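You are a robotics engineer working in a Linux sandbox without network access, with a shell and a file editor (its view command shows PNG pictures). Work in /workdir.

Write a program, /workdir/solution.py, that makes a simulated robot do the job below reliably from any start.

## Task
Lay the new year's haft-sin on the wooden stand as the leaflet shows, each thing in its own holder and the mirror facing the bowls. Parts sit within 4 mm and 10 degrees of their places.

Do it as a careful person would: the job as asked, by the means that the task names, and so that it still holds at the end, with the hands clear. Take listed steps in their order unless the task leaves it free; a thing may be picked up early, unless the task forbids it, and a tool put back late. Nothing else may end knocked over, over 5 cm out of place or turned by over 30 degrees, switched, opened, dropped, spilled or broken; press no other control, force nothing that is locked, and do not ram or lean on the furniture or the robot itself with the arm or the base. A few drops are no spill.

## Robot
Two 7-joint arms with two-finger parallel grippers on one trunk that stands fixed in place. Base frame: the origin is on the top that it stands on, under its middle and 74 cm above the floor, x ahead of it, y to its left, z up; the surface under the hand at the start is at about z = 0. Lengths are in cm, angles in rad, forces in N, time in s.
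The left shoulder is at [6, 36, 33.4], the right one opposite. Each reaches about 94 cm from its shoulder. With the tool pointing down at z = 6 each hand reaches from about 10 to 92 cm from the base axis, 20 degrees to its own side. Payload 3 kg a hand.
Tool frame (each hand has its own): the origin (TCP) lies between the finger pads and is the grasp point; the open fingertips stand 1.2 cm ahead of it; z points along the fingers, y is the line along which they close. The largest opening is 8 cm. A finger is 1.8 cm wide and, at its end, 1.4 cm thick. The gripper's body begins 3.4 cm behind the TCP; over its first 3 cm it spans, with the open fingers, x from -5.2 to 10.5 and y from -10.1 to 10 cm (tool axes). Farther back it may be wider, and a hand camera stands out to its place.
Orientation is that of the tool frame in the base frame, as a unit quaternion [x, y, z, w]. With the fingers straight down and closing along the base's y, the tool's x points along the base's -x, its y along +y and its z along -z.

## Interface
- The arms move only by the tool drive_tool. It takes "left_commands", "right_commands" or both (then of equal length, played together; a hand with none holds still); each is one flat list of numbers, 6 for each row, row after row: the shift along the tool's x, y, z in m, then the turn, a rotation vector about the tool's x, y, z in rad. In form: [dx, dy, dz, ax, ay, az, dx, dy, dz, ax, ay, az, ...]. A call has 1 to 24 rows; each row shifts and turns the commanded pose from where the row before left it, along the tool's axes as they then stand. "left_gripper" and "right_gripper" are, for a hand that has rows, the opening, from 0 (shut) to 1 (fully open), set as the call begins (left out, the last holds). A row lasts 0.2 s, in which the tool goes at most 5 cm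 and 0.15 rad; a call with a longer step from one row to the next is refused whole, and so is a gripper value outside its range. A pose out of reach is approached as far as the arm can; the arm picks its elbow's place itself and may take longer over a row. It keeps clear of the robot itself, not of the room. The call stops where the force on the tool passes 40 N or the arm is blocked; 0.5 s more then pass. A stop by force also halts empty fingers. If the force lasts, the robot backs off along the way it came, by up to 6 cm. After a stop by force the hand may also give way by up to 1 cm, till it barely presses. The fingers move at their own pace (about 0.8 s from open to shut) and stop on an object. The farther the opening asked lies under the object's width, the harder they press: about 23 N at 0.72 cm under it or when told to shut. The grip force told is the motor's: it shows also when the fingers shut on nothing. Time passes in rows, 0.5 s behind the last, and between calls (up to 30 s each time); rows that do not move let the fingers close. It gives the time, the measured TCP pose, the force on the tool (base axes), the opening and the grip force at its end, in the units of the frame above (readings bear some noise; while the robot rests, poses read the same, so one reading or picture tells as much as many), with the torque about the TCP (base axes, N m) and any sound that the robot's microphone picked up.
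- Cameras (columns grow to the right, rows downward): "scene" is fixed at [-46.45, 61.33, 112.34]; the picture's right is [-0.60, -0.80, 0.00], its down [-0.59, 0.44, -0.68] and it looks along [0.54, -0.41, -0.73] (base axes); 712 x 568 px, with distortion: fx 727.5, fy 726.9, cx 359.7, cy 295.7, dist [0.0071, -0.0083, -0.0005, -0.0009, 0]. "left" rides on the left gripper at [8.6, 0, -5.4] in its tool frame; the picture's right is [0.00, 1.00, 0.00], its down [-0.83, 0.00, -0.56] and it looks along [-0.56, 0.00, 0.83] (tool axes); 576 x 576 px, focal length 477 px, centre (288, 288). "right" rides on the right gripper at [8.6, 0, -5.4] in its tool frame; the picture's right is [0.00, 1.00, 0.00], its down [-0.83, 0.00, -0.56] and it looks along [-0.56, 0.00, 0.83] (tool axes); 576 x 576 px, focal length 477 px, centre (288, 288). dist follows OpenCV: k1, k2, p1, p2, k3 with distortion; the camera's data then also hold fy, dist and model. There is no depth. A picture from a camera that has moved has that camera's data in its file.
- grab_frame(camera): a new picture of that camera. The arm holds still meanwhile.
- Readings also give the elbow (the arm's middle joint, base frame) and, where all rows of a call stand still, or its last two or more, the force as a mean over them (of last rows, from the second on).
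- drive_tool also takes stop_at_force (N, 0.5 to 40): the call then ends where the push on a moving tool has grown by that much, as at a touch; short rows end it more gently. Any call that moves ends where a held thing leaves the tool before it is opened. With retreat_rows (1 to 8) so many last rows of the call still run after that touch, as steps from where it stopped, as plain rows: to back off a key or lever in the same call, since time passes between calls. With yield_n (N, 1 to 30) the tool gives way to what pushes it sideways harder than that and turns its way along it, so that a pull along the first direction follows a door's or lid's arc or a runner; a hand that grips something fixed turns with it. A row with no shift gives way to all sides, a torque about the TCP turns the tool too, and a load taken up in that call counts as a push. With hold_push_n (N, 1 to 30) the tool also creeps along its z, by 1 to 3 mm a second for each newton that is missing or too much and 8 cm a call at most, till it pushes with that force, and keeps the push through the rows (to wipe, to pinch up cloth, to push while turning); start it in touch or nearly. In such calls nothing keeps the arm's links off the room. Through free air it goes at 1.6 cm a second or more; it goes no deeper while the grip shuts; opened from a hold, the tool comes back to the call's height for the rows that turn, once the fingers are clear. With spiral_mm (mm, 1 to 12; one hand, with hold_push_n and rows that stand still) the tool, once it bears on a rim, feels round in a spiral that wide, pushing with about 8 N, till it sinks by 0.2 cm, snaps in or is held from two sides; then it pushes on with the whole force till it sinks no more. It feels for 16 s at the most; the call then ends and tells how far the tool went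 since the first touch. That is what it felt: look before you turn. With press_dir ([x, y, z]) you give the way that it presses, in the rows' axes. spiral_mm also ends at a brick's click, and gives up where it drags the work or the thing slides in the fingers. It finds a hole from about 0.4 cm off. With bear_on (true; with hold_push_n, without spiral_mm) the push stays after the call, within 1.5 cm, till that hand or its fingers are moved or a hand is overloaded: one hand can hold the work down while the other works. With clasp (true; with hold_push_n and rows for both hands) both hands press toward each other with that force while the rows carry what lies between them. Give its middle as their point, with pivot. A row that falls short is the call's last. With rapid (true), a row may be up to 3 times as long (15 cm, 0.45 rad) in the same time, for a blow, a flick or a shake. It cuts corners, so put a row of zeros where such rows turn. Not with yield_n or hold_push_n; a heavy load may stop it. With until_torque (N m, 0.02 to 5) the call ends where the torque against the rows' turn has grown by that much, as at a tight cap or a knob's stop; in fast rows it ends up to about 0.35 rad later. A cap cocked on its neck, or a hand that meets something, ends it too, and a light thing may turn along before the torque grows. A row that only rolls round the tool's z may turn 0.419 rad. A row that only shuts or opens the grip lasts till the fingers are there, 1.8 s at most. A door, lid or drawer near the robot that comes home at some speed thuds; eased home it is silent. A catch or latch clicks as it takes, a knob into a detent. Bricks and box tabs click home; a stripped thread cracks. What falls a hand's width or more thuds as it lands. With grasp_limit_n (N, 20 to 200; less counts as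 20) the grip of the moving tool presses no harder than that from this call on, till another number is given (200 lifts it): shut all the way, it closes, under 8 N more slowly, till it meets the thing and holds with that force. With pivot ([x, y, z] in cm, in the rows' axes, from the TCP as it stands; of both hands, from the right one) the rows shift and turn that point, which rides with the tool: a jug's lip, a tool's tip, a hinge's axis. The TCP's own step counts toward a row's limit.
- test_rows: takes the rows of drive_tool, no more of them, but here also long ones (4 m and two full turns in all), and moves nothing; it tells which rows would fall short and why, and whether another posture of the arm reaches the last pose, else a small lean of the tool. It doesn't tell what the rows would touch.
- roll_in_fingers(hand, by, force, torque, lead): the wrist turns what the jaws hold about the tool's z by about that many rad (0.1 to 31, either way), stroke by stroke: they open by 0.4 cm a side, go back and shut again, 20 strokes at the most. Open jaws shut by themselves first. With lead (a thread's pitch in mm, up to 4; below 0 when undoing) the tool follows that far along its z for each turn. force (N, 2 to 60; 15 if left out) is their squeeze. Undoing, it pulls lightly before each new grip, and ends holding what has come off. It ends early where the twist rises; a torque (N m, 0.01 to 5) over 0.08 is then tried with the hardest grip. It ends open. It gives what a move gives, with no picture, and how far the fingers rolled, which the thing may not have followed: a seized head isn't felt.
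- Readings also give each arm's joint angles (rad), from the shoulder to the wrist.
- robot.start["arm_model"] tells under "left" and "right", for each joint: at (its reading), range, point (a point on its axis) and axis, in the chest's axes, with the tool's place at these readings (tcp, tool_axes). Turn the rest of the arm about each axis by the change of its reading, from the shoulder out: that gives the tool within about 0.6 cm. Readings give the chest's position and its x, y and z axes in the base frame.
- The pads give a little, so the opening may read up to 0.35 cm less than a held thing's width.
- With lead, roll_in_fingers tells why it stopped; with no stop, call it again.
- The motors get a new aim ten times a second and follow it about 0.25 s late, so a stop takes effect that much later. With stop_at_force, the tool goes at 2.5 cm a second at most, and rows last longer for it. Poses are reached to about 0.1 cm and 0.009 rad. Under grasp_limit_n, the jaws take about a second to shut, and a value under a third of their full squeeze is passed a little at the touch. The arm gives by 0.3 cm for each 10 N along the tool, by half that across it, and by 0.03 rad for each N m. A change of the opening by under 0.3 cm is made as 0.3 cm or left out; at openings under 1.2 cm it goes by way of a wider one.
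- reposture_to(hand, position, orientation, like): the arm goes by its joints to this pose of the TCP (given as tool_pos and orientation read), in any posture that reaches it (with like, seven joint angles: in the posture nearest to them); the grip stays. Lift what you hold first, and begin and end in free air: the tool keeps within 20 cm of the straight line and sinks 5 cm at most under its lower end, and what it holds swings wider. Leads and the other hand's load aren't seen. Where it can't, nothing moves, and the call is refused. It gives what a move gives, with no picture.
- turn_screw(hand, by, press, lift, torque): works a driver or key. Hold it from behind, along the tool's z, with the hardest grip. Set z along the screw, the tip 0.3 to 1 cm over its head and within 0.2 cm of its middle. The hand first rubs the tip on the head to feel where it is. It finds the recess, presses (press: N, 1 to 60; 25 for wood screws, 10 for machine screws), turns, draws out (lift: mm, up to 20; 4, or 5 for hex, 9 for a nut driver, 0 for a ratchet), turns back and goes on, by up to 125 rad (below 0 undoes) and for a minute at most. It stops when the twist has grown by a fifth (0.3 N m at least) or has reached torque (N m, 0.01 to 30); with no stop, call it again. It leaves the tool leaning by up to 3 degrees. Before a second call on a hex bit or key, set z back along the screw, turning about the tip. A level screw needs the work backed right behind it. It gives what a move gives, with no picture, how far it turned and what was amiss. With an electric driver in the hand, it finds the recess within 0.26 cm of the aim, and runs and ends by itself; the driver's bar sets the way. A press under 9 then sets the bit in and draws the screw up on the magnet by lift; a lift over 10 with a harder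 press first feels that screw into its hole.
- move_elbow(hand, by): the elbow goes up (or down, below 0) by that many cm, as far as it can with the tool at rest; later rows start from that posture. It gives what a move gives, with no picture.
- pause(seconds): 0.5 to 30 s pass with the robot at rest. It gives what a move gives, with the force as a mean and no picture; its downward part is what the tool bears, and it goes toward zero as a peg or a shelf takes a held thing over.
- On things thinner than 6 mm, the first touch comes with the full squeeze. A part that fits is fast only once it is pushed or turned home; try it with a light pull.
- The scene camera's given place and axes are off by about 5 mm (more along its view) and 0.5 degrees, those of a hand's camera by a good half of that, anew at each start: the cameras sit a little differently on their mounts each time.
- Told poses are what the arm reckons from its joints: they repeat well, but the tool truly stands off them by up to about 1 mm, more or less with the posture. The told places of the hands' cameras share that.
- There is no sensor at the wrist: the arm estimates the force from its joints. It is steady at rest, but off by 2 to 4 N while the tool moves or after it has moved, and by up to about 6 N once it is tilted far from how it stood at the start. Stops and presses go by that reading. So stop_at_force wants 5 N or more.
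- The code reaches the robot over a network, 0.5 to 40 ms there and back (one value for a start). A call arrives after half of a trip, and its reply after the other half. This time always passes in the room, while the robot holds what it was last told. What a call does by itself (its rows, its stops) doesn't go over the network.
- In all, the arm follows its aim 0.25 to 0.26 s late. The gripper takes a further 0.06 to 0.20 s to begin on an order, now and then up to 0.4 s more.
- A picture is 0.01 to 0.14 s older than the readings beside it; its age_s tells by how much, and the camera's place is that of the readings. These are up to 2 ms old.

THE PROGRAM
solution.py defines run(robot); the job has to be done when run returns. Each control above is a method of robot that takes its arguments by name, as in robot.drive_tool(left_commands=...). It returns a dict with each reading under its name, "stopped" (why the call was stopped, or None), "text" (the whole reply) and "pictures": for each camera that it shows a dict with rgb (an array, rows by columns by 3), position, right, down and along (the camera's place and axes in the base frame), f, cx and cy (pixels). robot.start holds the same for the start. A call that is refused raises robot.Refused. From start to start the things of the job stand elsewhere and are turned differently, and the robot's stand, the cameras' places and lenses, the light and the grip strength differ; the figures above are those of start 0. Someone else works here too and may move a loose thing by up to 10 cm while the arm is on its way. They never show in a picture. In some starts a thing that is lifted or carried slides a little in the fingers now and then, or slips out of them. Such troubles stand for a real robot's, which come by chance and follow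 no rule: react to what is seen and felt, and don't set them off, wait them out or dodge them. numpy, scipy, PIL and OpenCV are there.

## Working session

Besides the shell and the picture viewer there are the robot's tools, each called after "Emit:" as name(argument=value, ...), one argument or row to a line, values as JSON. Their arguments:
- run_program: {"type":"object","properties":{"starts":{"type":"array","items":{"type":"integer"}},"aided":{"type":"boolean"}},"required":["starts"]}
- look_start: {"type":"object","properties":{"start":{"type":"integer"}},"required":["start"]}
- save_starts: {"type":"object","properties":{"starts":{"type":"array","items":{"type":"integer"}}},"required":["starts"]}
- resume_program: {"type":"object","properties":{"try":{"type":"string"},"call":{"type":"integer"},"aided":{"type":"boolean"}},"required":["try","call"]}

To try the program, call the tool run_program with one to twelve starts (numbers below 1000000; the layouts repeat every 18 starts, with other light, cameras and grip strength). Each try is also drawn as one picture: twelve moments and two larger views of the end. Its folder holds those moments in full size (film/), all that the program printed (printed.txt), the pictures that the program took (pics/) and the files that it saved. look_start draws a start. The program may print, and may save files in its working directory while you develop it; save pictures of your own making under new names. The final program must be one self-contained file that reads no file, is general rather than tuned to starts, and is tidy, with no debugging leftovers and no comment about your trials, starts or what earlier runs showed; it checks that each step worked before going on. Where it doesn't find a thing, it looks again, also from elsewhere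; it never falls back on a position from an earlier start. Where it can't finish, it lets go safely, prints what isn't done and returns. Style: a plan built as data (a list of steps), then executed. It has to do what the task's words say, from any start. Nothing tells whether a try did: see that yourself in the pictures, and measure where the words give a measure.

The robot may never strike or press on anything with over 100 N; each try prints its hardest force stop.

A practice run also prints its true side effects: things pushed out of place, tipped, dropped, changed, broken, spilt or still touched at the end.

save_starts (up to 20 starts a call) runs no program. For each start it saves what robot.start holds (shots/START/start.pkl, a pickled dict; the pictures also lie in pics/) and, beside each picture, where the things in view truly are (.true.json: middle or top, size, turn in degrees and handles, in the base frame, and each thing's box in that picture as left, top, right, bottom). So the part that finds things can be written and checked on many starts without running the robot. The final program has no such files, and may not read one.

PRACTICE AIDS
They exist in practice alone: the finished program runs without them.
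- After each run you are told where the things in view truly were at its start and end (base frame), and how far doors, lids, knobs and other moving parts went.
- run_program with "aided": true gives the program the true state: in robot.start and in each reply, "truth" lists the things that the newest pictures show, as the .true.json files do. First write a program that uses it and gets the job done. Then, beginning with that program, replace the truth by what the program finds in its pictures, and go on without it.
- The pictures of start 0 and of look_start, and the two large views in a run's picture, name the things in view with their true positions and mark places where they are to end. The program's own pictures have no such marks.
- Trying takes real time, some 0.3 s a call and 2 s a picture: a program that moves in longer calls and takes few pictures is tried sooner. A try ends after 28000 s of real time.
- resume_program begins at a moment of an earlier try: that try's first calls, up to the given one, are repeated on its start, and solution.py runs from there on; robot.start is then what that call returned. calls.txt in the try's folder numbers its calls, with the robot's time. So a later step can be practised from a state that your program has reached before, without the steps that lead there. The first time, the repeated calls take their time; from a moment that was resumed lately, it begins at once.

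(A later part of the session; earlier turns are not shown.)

View /workdir/dev/m0.png

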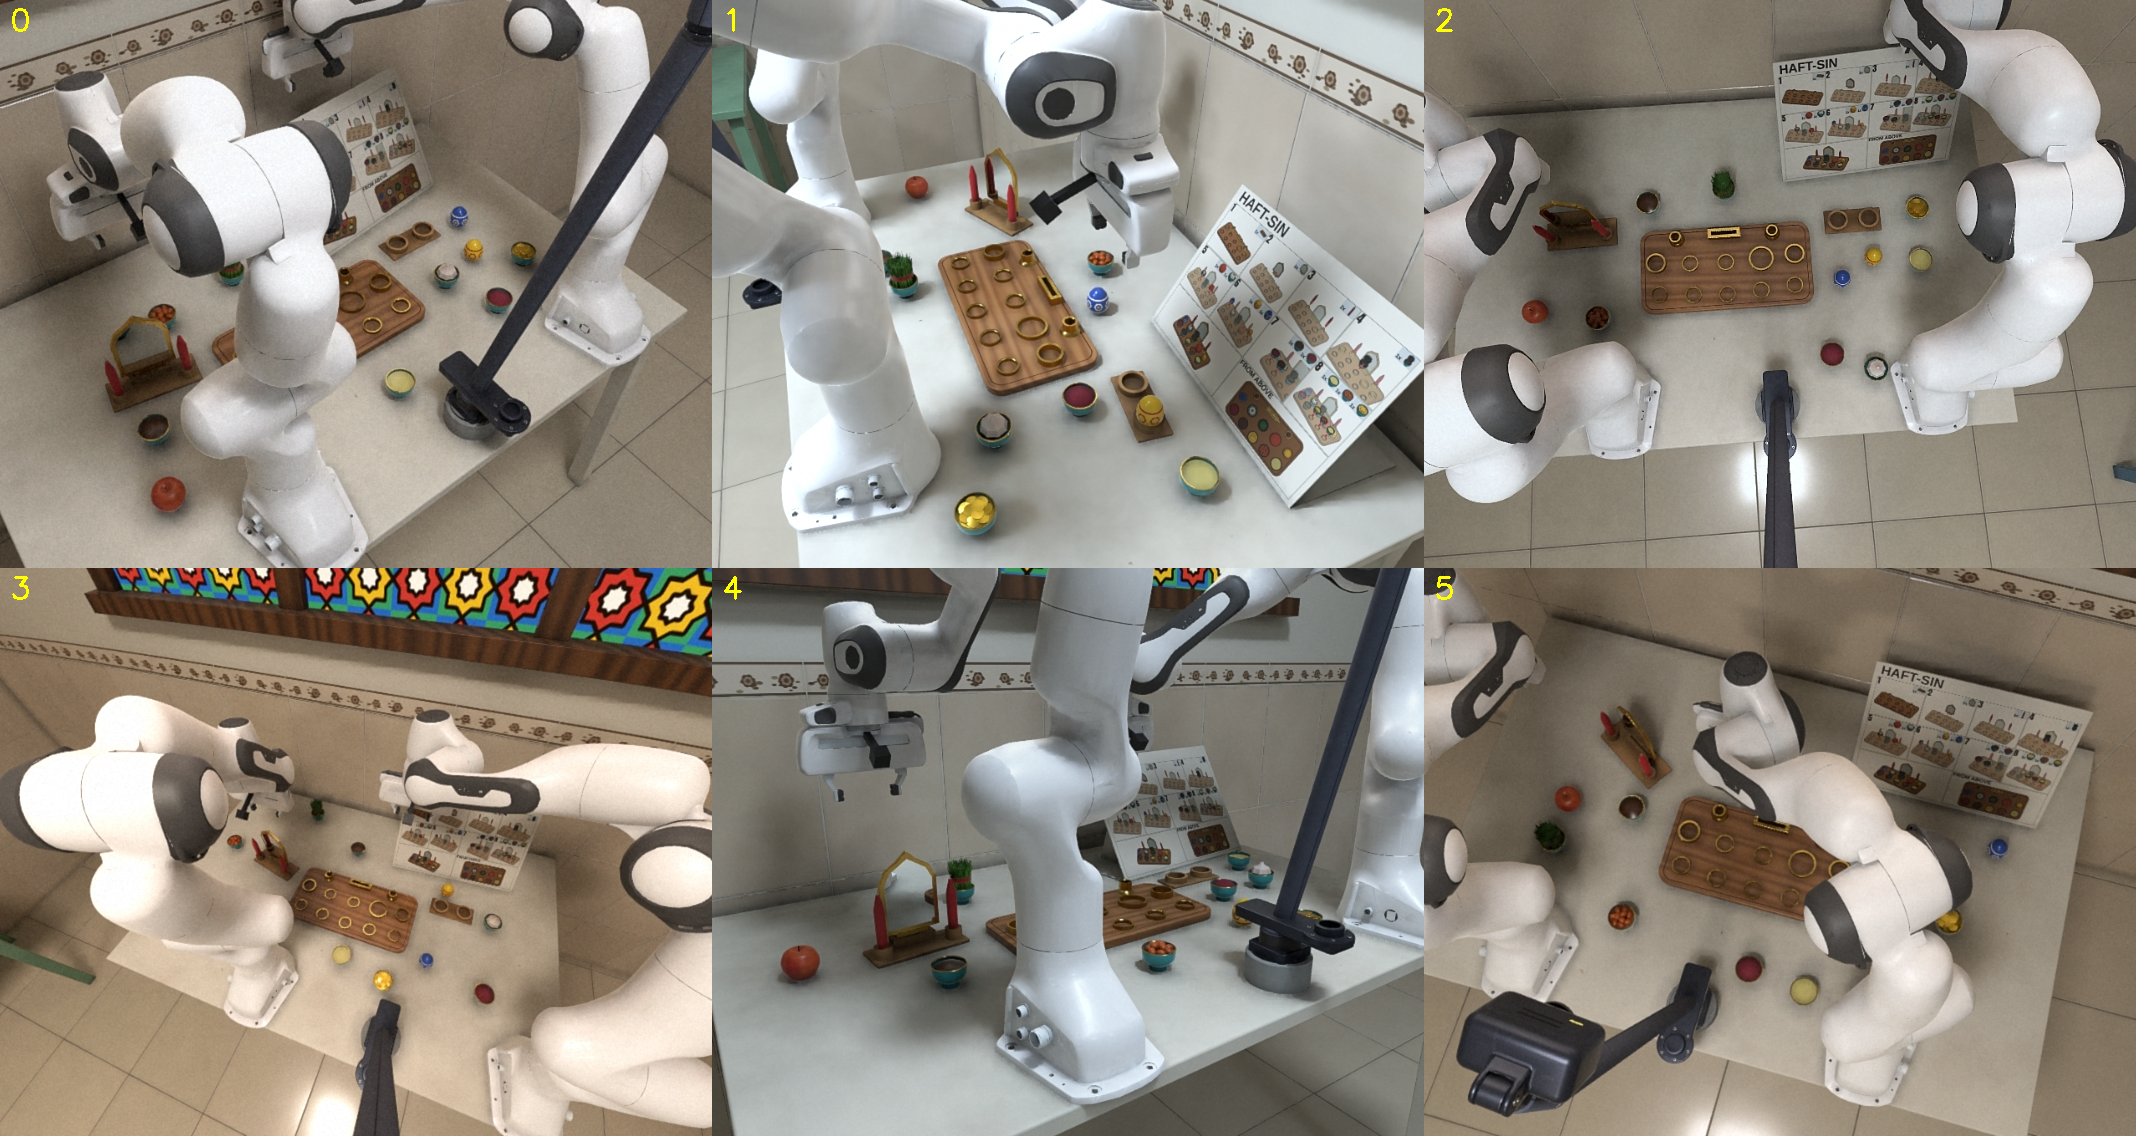

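View /workdir/dev/m1.png

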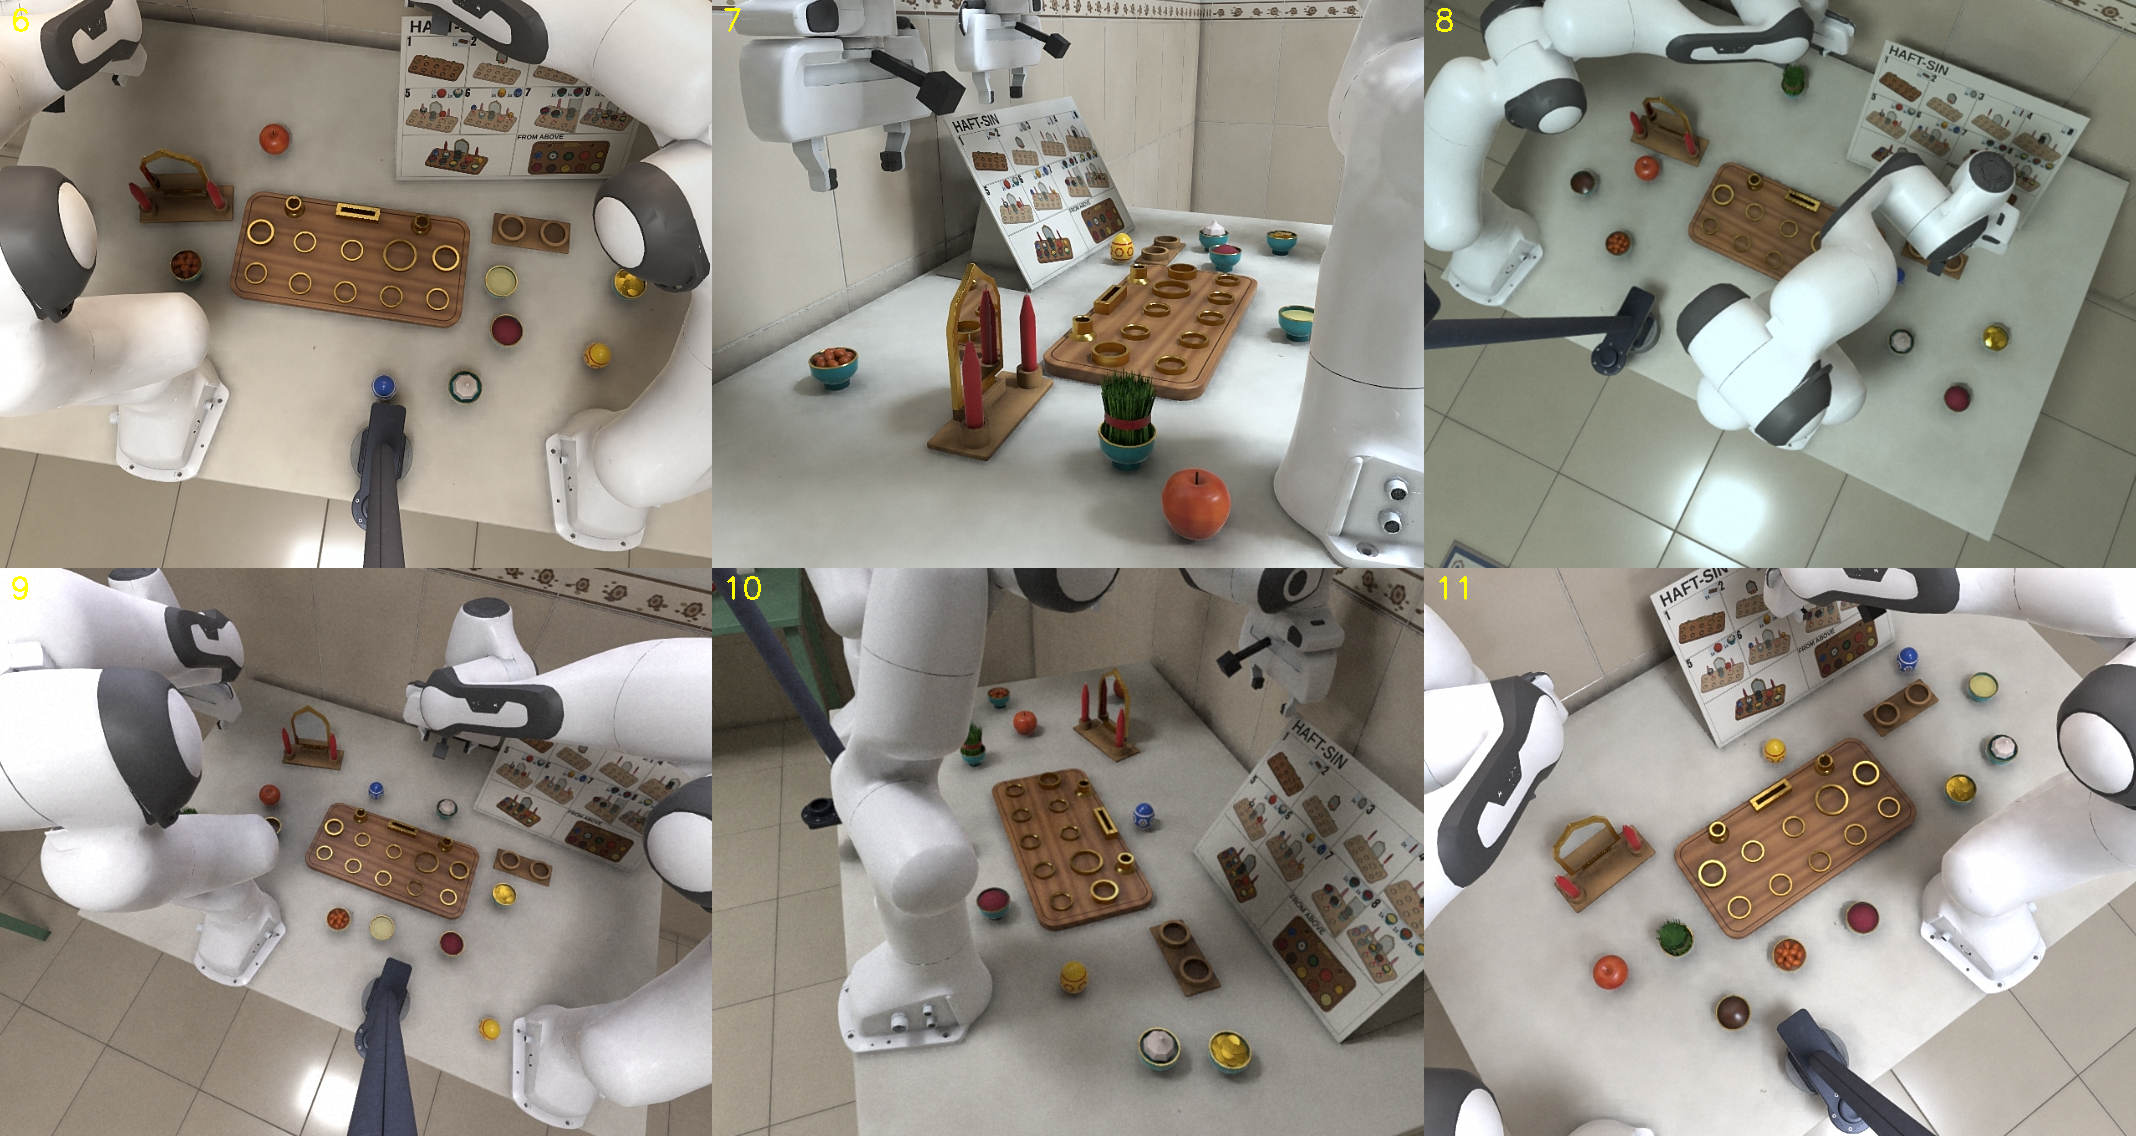

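View /workdir/dev/m2.png

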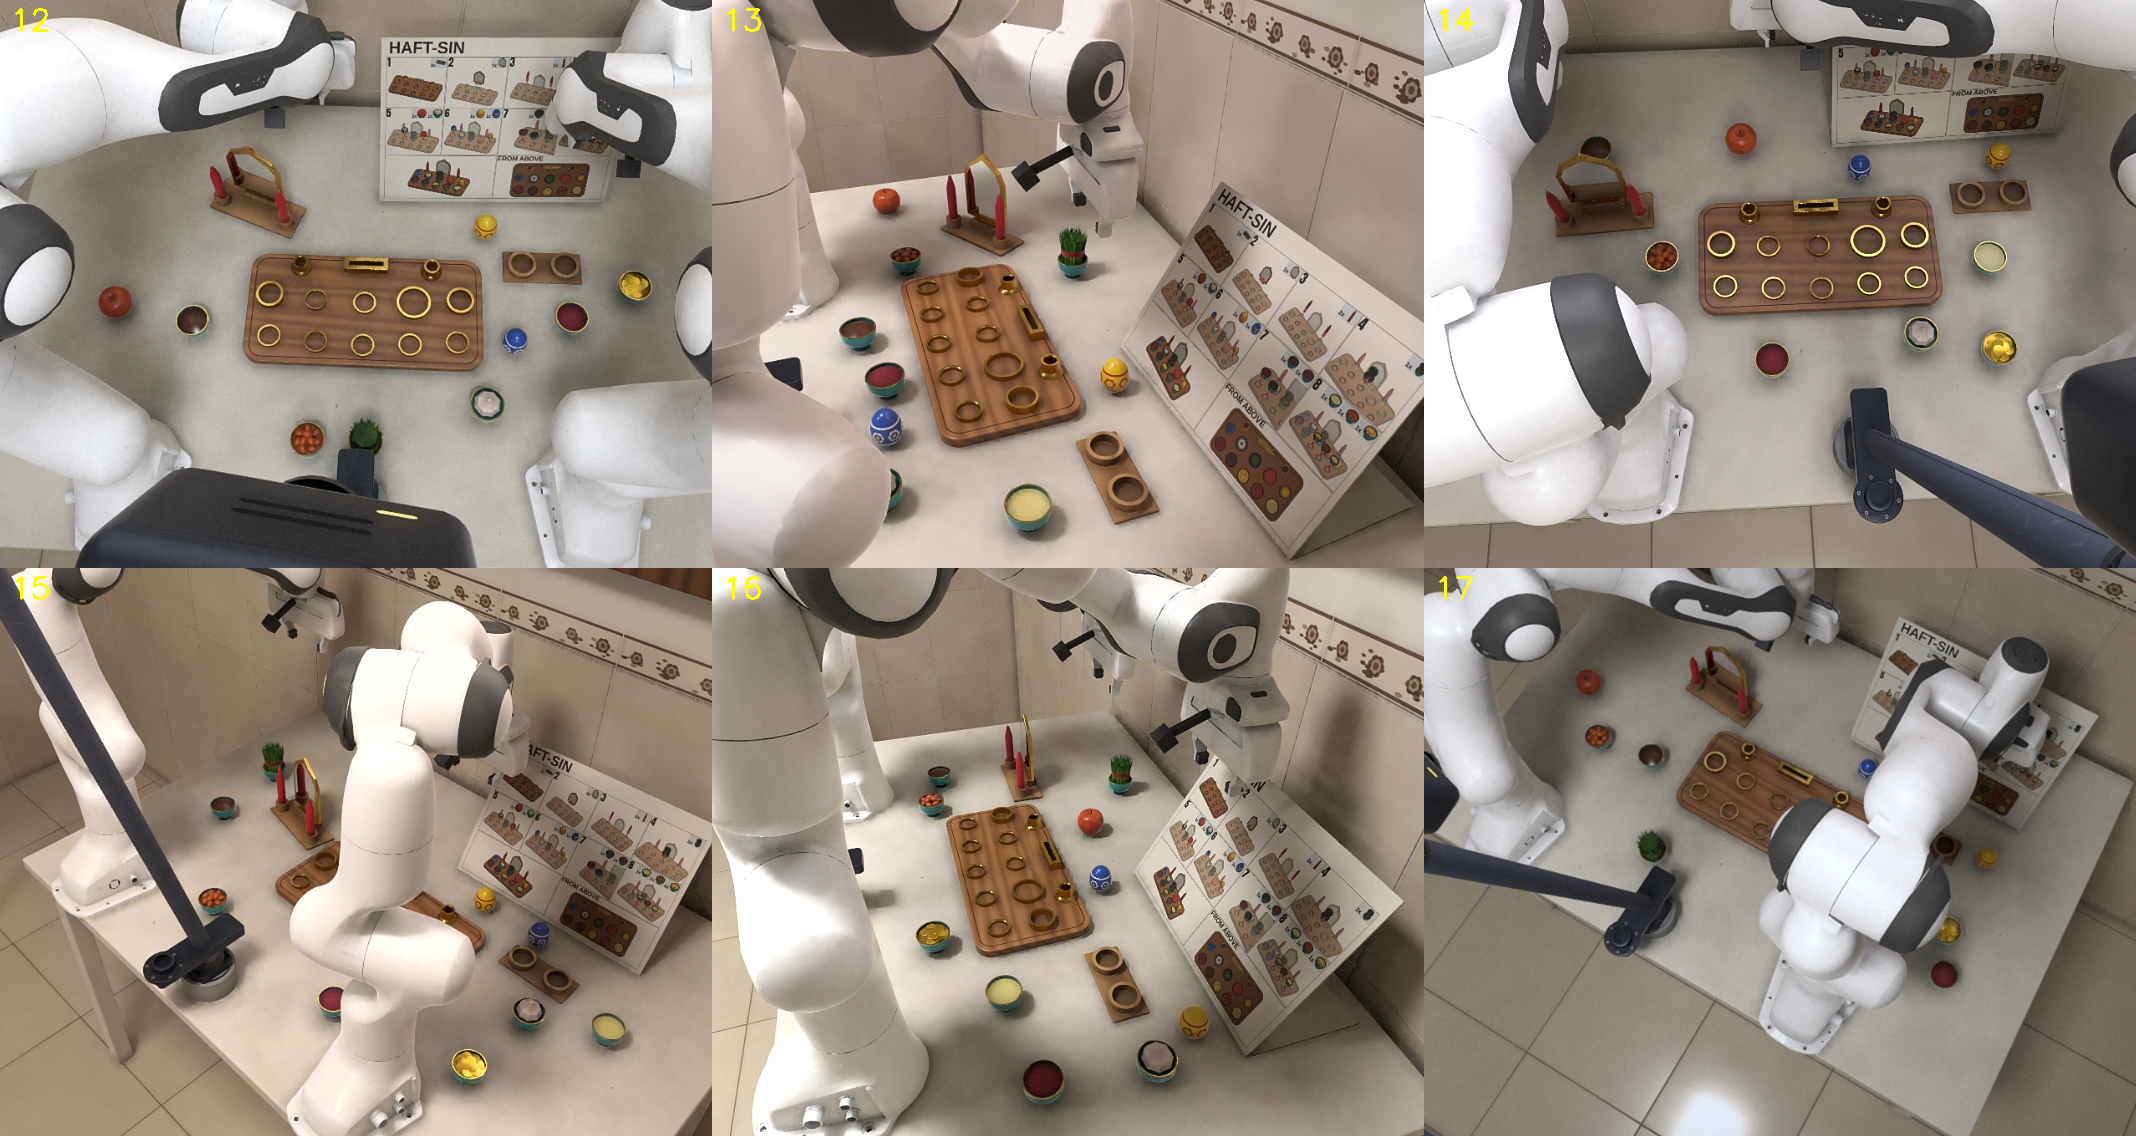

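```bash
cd /workdir; cat > dev/base.py <<'E'
import numpy as np, cv2, pickle, os, sys, time
from scipy.spatial.transform import Rotation as Rot
DOWN = np.diag([-1.0, 1.0, -1.0])
def ori(yaw=0, lean=0, roll=0):
    # lean>0: fingers point away from the camera's side
    return Rot.from_euler('z', yaw, degrees=True).as_matrix() @ Rot.from_euler('y', -lean, degrees=True).as_matrix() @ Rot.from_euler('x', roll, degrees=True).as_matrix() @ DOWN
class B:
    def __init__(s, robot):
        s.r = robot; s.st = dict(robot.start); s.log=[]
    def upd(s, rep):
        s.st.update({k:v for k,v in rep.items()}); return rep
    def pose(s, h):
        return np.array(s.st[h+'_tool_pos'], float), Rot.from_quat(s.st[h+'_orientation']).as_matrix()
    def rows(s, p0, R0, p1, R1, step=4.5, turn=0.14):
        rv = Rot.from_matrix(R0.T @ R1).as_rotvec()
        n = max(1, int(np.ceil(max(np.linalg.norm(p1-p0)/step, np.linalg.norm(rv)/turn))))
        out=[]; R=R0
        for i in range(n):
            out.append(list(R.T @ (p1-p0)/n/100)+list(rv/n))
            R = R @ Rot.from_rotvec(rv/n).as_matrix()
        return out
    def go(s, h, p, R=None, grip=None, step=4.5, turn=0.14, **kw):
        p0,R0 = s.pose(h)
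        if R is None: R=R0
        rows = s.rows(p0,R0,np.array(p,float),R,step,turn)
        for i in range(0,len(rows),24):
            a={h+'_commands':[float(v) for r in rows[i:i+24] for v in r]}
            if grip is not None: a[h+'_gripper']=grip
            rep=s.upd(s.r.drive_tool(**a,**kw))
            if rep['stopped']: print('STOP',rep['stopped']); break
        p1,R1=s.pose(h)
        print(h,'to',np.round(p,2),'err',np.round(p1-p,2),np.round(np.degrees(Rot.from_matrix(R1@R.T).as_rotvec()),2),'q',s.st[h+'_joint angles'],'F',s.st[h+'_ft_force'],'t',s.st['time'],'pics',list(rep.get('pictures',{})))
        return rep
    def shot(s, cam):
        rep=s.r.grab_frame(camera=cam)
        s.upd(rep)
        s.log.append(rep)
        return rep
    def save(s,name='log.pkl'):
        pickle.dump(s.log,open(name,'wb'))
E
cat dev/base.py > solution.py; cat >> solution.py <<'E'
def run(robot):
    print(os.getcwd(), os.path.exists('/workdir/dev/base.py'), [a for a in dir(robot) if not a.startswith('_')])
    b=B(robot)
    b.go('left',[35,40,40],ori(0))
    rep=b.go('right',[45,-22,36],ori(0))
    print(rep['text'])
    b.go('right',[33,-22,30],ori(0,25))
    rep=b.shot('right'); print(rep['text'], rep.keys())
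    for (x,y,z) in [(52,-11,27),(52,-22,27),(52,-33,27),(47,-11,18),(47,-22,18),(47,-33,18),(46,-32,12),(46,-12,14)]:
        b.go('right',[x,y,z],ori(0,25)); b.shot('right')
    b.go('right',[35,0,35],ori(0,-20)); b.shot('right')
    b.go('right',[33,-10,18],ori(0,-20)); b.shot('right')
    b.go('right',[33,10,18],ori(0,-20)); b.shot('right')
    b.shot('scene')
    rep=robot.test_rows(right_commands=[0.3,0,0,0,0,0, 0,-0.3,0,0,0,0]); print(rep)
    rep=robot.test_rows(right_commands=[-0.7,0,0,0,0,0, 0,0,0,0,0,3.0]); print(rep)
    b.save()
E
```

```text
(no output)
```

Emit:
run_program(
  starts=[12],
  aided=true,
)

```text
start 12: the program ran to its end; ended at 22 s after 29 calls; force stops 0; side effects: none; picture: runs/003_start12/film.png
truly, at the start (base frame, cm): sumac bowl middle [32.4, -35.2, 2.3], turned -35.0 degrees; samanu bowl middle [29.3, 29.1, 2.0], turned -13.0 degrees; coin bowl middle [38.7, -46.6, 2.0], turned 133.0 degrees; oleaster bowl middle [9.9, 8.1, 2.4], turned 2.0 degrees; garlic bowl middle [16.8, -20.5, 2.9], turned 62.0 degrees; wheatgrass bowl middle [10.1, -1.2, 4.4], turned -75.0 degrees; small apple middle [32.4, 43.1, 2.6], turned -139.0 degrees; brass mirror middle [55.1, 20.1, 9.1], turned -111.0 degrees; red taper candle middle [54.7, 27.3, 6.3], turned -111.0 degrees; blue wooden egg middle [28.1, -25.6, 2.7], turned 16.0 degrees; red taper candle middle [50.0, 15.2, 6.3], turned -111.0 degrees; yellow wooden egg middle [49.9, -21.3, 2.7], turned 15.0 degrees; leaflet middle [65.9, -22.5, 13.3], turned -88.0 degrees; egg rest middle [43.0, -31.5, 1.0], turned -90.0 degrees; candle holder middle [53.5, 20.8, 1.4], turned -111.0 degrees; wooden stand middle [33.2, 0.0, 2.1], turned -90.0 degrees
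truly, at the end (base frame, cm): samanu bowl middle [29.3, 29.1, 2.0], turned -13.0 degrees; coin bowl middle [38.7, -46.6, 2.0], turned 133.0 degrees; oleaster bowl middle [9.9, 8.1, 2.4], turned 2.0 degrees; wheatgrass bowl middle [10.1, -1.2, 4.4], turned -75.0 degrees; small apple middle [32.4, 43.1, 2.6], turned -139.0 degrees; brass mirror middle [55.1, 20.1, 9.1], turned -111.0 degrees; red taper candle middle [54.7, 27.3, 6.3], turned -111.0 degrees; red taper candle middle [50.0, 15.2, 6.3], turned -111.0 degrees; yellow wooden egg middle [49.9, -21.3, 2.7], turned 15.0 degrees; wooden stand middle [33.2, 0.0, 2.1], turned -90.0 degrees; candle holder middle [53.5, 20.8, 1.4], turned -111.0 degrees
er candle', 'centre': [54.7, 27.3, 6.3], 'size': [1.8, 1.8, 11.0], 'yaw': -111.0, 'tilt': 0, 'foot_top_z': [0.8, 11.8]}, {'name': 'red taper candle', 'centre': [50.0, 15.2, 6.3], 'size': [1.8, 1.8, 11.0], 'yaw': -111.0, 'tilt': 0, 'foot_top_z': [0.8, 11.8]}, {'name': 'yellow wooden egg', 'centre': [49.9, -21.3, 2.7], 'size': [4.3, 4.1, 5.5], 'yaw': 15.0, 'tilt': 0, 'foot_top_z': [0.0, 5.5]}, {'name': 'wooden stand', 'centre': [33.2, 0.0, 2.1], 'size': [41.0, 20.4, 4.2], 'yaw': -90.0, 'tilt': 0, 'foot_top_z': [0.0, 4.2]}, {'name': 'candle holder', 'centre': [53.5, 20.8, 1.4], 'size': [17.0, 7.0, 2.8], 'yaw': -111.0, 'tilt': 0, 'foot_top_z': [0.0, 2.8]}], 'pictures': {}}
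{'stopped': None, 'text': 'right hand would fall short: row 1, 2 (row 1: the arm is stretched; short by 36.4 cm and 0.0 rad; no clear posture reaches the last pose from here)', 'right hand would fall short': 'row 1, 2 (row 1: the arm is stretched; short by 36.4 cm and 0.0 rad; no clear posture reaches the last pose from here)', 'truth': [{'name': 'samanu bowl', 'centre': [29.3, 29.1, 2.0], 'size': [5.6, 5.6, 3.9], 'yaw': -13.0, 'tilt': 0, 'foot_top_z': [0.0, 3.9]}, {'name': 'coin bowl', 'centre': [38.7, -46.6, 2.0], 'size': [5.6, 5.6, 4.0], 'yaw': 133.0, 'tilt': 0, 'foot_top_z': [0.0, 4.1]}, {'name': 'oleaster bowl', 'centre': [9.9, 8.1, 2.4], 'size': [5.6, 5.6, 4.7], 'yaw': 2.0, 'tilt': 0, 'foot_top_z': [0.0, 4.7]}, {'name': 'wheatgrass bowl', 'centre': [10.1, -1.2, 4.4], 'size': [5.6, 5.6, 8.8], 'yaw': -75.0, 'tilt': 0, 'foot_top_z': [0.0, 8.8]}, {'name': 'small apple', 'centre': [32.4, 43.1, 2.6], 'size': [5.7, 5.4, 5.2], 'yaw': -139.0, 'tilt': 0, 'foot_top_z': [0.0, 5.2]}, {'name': 'brass mirror', 'centre': [55.1, 20.1, 9.1], 'size': [10.4, 0.8, 16.6], 'yaw': -111.0, 'tilt': 0, 'foot_top_z': [0.8, 17.4]}, {'name': 'red taper candle', 'centre': [54.7, 27.3, 6.3], 'size': [1.8, 1.8, 11.0], 'yaw': -111.0, 'tilt': 0, 'foot_top_z': [0.8, 11.8]}, {'name': 'red taper candle', 'centre': [50.0, 15.2, 6.3], 'size': [1.8, 1.8, 11.0], 'yaw': -111.0, 'tilt': 0, 'foot_top_z': [0.8, 11.8]}, {'name': 'yellow wooden egg', 'centre': [49.9, -21.3, 2.7], 'size': [4.3, 4.1, 5.5], 'yaw': 15.0, 'tilt': 0, 'foot_top_z': [0.0, 5.5]}, {'name': 'wooden stand', 'centre': [33.2, 0.0, 2.1], 'size': [41.0, 20.4, 4.2], 'yaw': -90.0, 'tilt': 0, 'foot_top_z': [0.0, 4.2]}, {'name': 'candle holder', 'centre': [53.5, 20.8, 1.4], 'size': [17.0, 7.0, 2.8], 'yaw': -111.0, 'tilt': 0, 'foot_top_z': [0.0, 2.8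]}], 'pictures': {}}
```

```bash
cd /workdir/runs/003_start12; ls . pics film | head -120 | tr '\n' ' '; cut -c1-330 printed.txt | grep -v "^truth" | head -70; head -8 calls.txt | cut -c1-200
```

```text
.: calls.txt film film.png log.pkl pics printed.txt solution.py  film: 00_0s.png 01_0s.png 02_5s.png 03_5s.png 04_11s.png 05_11s.png 06_18s.png 07_18s.png 08_22s.png 09_22s.png 10_22s.png 11_22s.png  pics: 000_left.json 000_left.png 000_right.json 000_right.png 000_scene.json 000_scene.png 005_right.json 005_right.png 007_right.json 007_right.png 009_right.json 009_right.png 011_right.json 011_right.png 014_right.json 014_right.png 016_right.json 016_right.png 018_right.json 018_right.png 020_right.json 020_right.png 022_right.json 022_right.png 025_right.json 025_right.png 027_right.json 027_right.png 029_right.json 029_right.png 030_scene.json 030_scene.png /workdir/runs/003_start12 True ['Refused', 'start']
left to [35 40 40] err [-0.11  0.01 -0.02] [-0.46 -0.34  0.11] q [0.112, -0.894, -0.192, 2.639, -0.145, 1.384, 0.019] F [1.2, -1.5, 0.5] t 2.2 pics []
right to [ 45 -22  36] err [-0.04  0.02  0.04] [-0.11 -0.11 -0.11] q [0.126, -0.44, 0.201, 2.44, 0.091, 1.134, 0.269] F [1.3, -0.8, -0.7] t 3.5 pics []
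time: 3.5
left_tool_pos: [35.0, 39.95, 39.91]
left_orientation: [-0.002, 1.0, -0.001, 0.0]
left_ft_force: [0.5, -2.4, 1.0]
left_wrist_torque: [0.22, 0.13, -0.17]
left_finger_gap: 8.02
left_grasp_force: 0.1
left_joint angles: [0.112, -0.887, -0.188, 2.635, -0.147, 1.386, 0.021]
left_elbow: [-13.09, 39.69, 59.7]
right_tool_pos: [44.96, -21.98, 36.04]
right_orientation: [0.001, 1.0, -0.001, 0.001]
right_ft_force: [1.3, -0.8, -0.7]
right_wrist_torque: [0.1, 0.27, -0.22]
right_finger_gap: 8.02
right_grasp_force: 0.1
right_joint angles: [0.126, -0.44, 0.201, 2.44, 0.091, 1.134, 0.269]
right_elbow: [-0.3, -35.11, 65.39]
right joints allow a turn about the tool's z of: [2.618, -4.887]
chest position: [-0.01, -0.01, 33.41]
chest axes: [[1.0, 0.0, 0.0], [0.0, 1.0, 0.0], [0.0, 0.0, 1.0]]
right to [ 33 -22  30] err [-0.02 -0.15 -0.06] [-0.05 -0.07  0.22] q [-0.176, -1.419, 0.915, 3.033, 0.948, 1.051, -0.106] F [-1.4, -1.5, 0.1] t 5.3 pics []
taken dict_keys(['stopped', 'text', 'taken', 'truth', 'pictures'])
right to [ 52 -11  27] err [0.07 0.04 0.07] [0.   0.18 0.  ] q [-0.927, -0.899, 1.452, 2.419, 1.094, 0.724, -0.171] F [-1.0, 0.2, 0.6] t 6.9 pics []
right to [ 52 -22  27] err [-0.09  0.03 -0.06] [0.31 0.04 0.19] q [-0.932, -0.805, 1.318, 2.578, 1.141, 0.653, -0.443] F [-1.3, 0.6, 1.2] t 8.0 pics []
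right to [ 52 -33  27] err [ 0.   -0.05  0.02] [-0.2  -0.07 -0.16] q [-1.028, -0.703, 1.185, 2.648, 1.138, 0.613, -0.707] F [0.0, -0.3, 0.6] t 9.2 pics []
right to [ 47 -11  18] err [-0.03  0.09 -0.01] [ 0.05 -0.07 -0.22] q [-0.892, -0.833, 1.684, 2.559, 1.302, 0.485, -0.223] F [-1.0, -0.4, 2.4] t 11.1 pics []
right to [ 47 -22  18] err [ 0.02 -0.1   0.04] [ 0.22 -0.07  0.05] q [-0.935, -0.703, 1.562, 2.709, 1.449, 0.412, -0.606] F [-0.1, 1.0, 1.5] t 12.2 pics []
right to [ 47 -33  18] err [0.03 0.08 0.05] [-0.05 -0.07  0.22] q [-1.073, -0.609, 1.431, 2.773, 1.546, 0.412, -0.997] F [-1.6, 0.7, 0.8] t 13.3 pics []
right to [ 46 -32  12] err [ 0.02 -0.03 -0.01] [-0.25  0.18  0.06] q [-1.335, -0.623, 1.78, 2.717, 1.901, 0.382, -1.243] F [-0.6, 0.2, 0.6] t 14.3 pics []
right to [ 46 -12  14] err [ 0.   -0.02  0.02] [ 0.05 -0.07 -0.22] q [-1.045, -0.656, 1.895, 2.58, 1.354, 0.255, -0.304] F [-0.5, -1.6, 0.4] t 16.0 pics []
right to [35  0 35] err [ 0.02  0.03 -0.07] [-0.23  0.15  0.04] q [-0.682, -0.555, 1.271, 2.091, 0.672, 1.613, 0.349] F [1.2, 0.5, -1.0] t 18.5 pics []
right to [ 33 -10  18] err [0.07 0.06 0.02] [0.02 0.04 0.11] q [-0.717, -0.559, 1.401, 2.545, 0.794, 1.208, 0.082] F [1.3, -0.3, -0.6] t 20.2 pics []
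right to [33 10 18] err [0.   0.03 0.02] [-0.32 -0.08  0.17] q [-1.084, -0.672, 1.92, 2.047, 0.916, 1.314, 0.372] F [-0.1, -0.9, -0.2] t 21.7 pics []
{'stopped': None, 'text': "right hand would fall short: row 2 (row 2: the arm would meet the robot's body; short by 4.0 cm and 0.0 rad; no clear posture reaches the last pose from here; it does with the tool turned by [-0.489, 0.0, 0.175] rad about the base axes)", 'right hand would fall short': "row 2 (row 2: the arm would meet
{'stopped': None, 'text': 'right hand would fall short: row 1, 2 (row 1: the arm is stretched; short by 36.4 cm and 0.0 rad; no clear posture reaches the last pose from here)', 'right hand would fall short': 'row 1, 2 (row 1: the arm is stretched; short by 36.4 cm and 0.0 rad; no clear posture reaches the last pose from here)', 
1 2.2 s drive_tool
2 3.5 s drive_tool
3 5.3 s drive_tool
4 5.4 s grab_frame
5 6.9 s drive_tool
6 6.9 s grab_frame
7 8.0 s drive_tool
8 8.1 s grab_frame
```

```bash
cd /workdir; cat > dev/sheet.py <<'E'
import sys, cv2, numpy as np
# usage: sheet.py out cols scale rot files...
out,cols,scale,rot=sys.argv[1],int(sys.argv[2]),float(sys.argv[3]),int(sys.argv[4])
ims=[]
for f in sys.argv[5:]:
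    im=cv2.imread(f)
    if rot: im=im[::-1,::-1].copy()
    im=cv2.resize(im,(int(576*scale),int(576*scale)),interpolation=cv2.INTER_CUBIC if scale>1 else cv2.INTER_AREA)
    cv2.putText(im,f.split('/')[-1][:-4],(4,14),0,0.5,(0,255,255),1)
    ims.append(im)
while len(ims)%cols: ims.append(np.zeros_like(ims[0]))
cv2.imwrite(out,np.vstack([np.hstack(ims[i:i+cols]) for i in range(0,len(ims),cols)]))
E
P=runs/003_start12/pics; python3 dev/sheet.py dev/a.png 3 1.15 1 $P/0{07,09,11,14,16,18}_right.png; python3 dev/sheet.py dev/b.png 3 1.15 1 $P/0{05,20,22,25,27,29}_right.png
```

```text
(no output)
```

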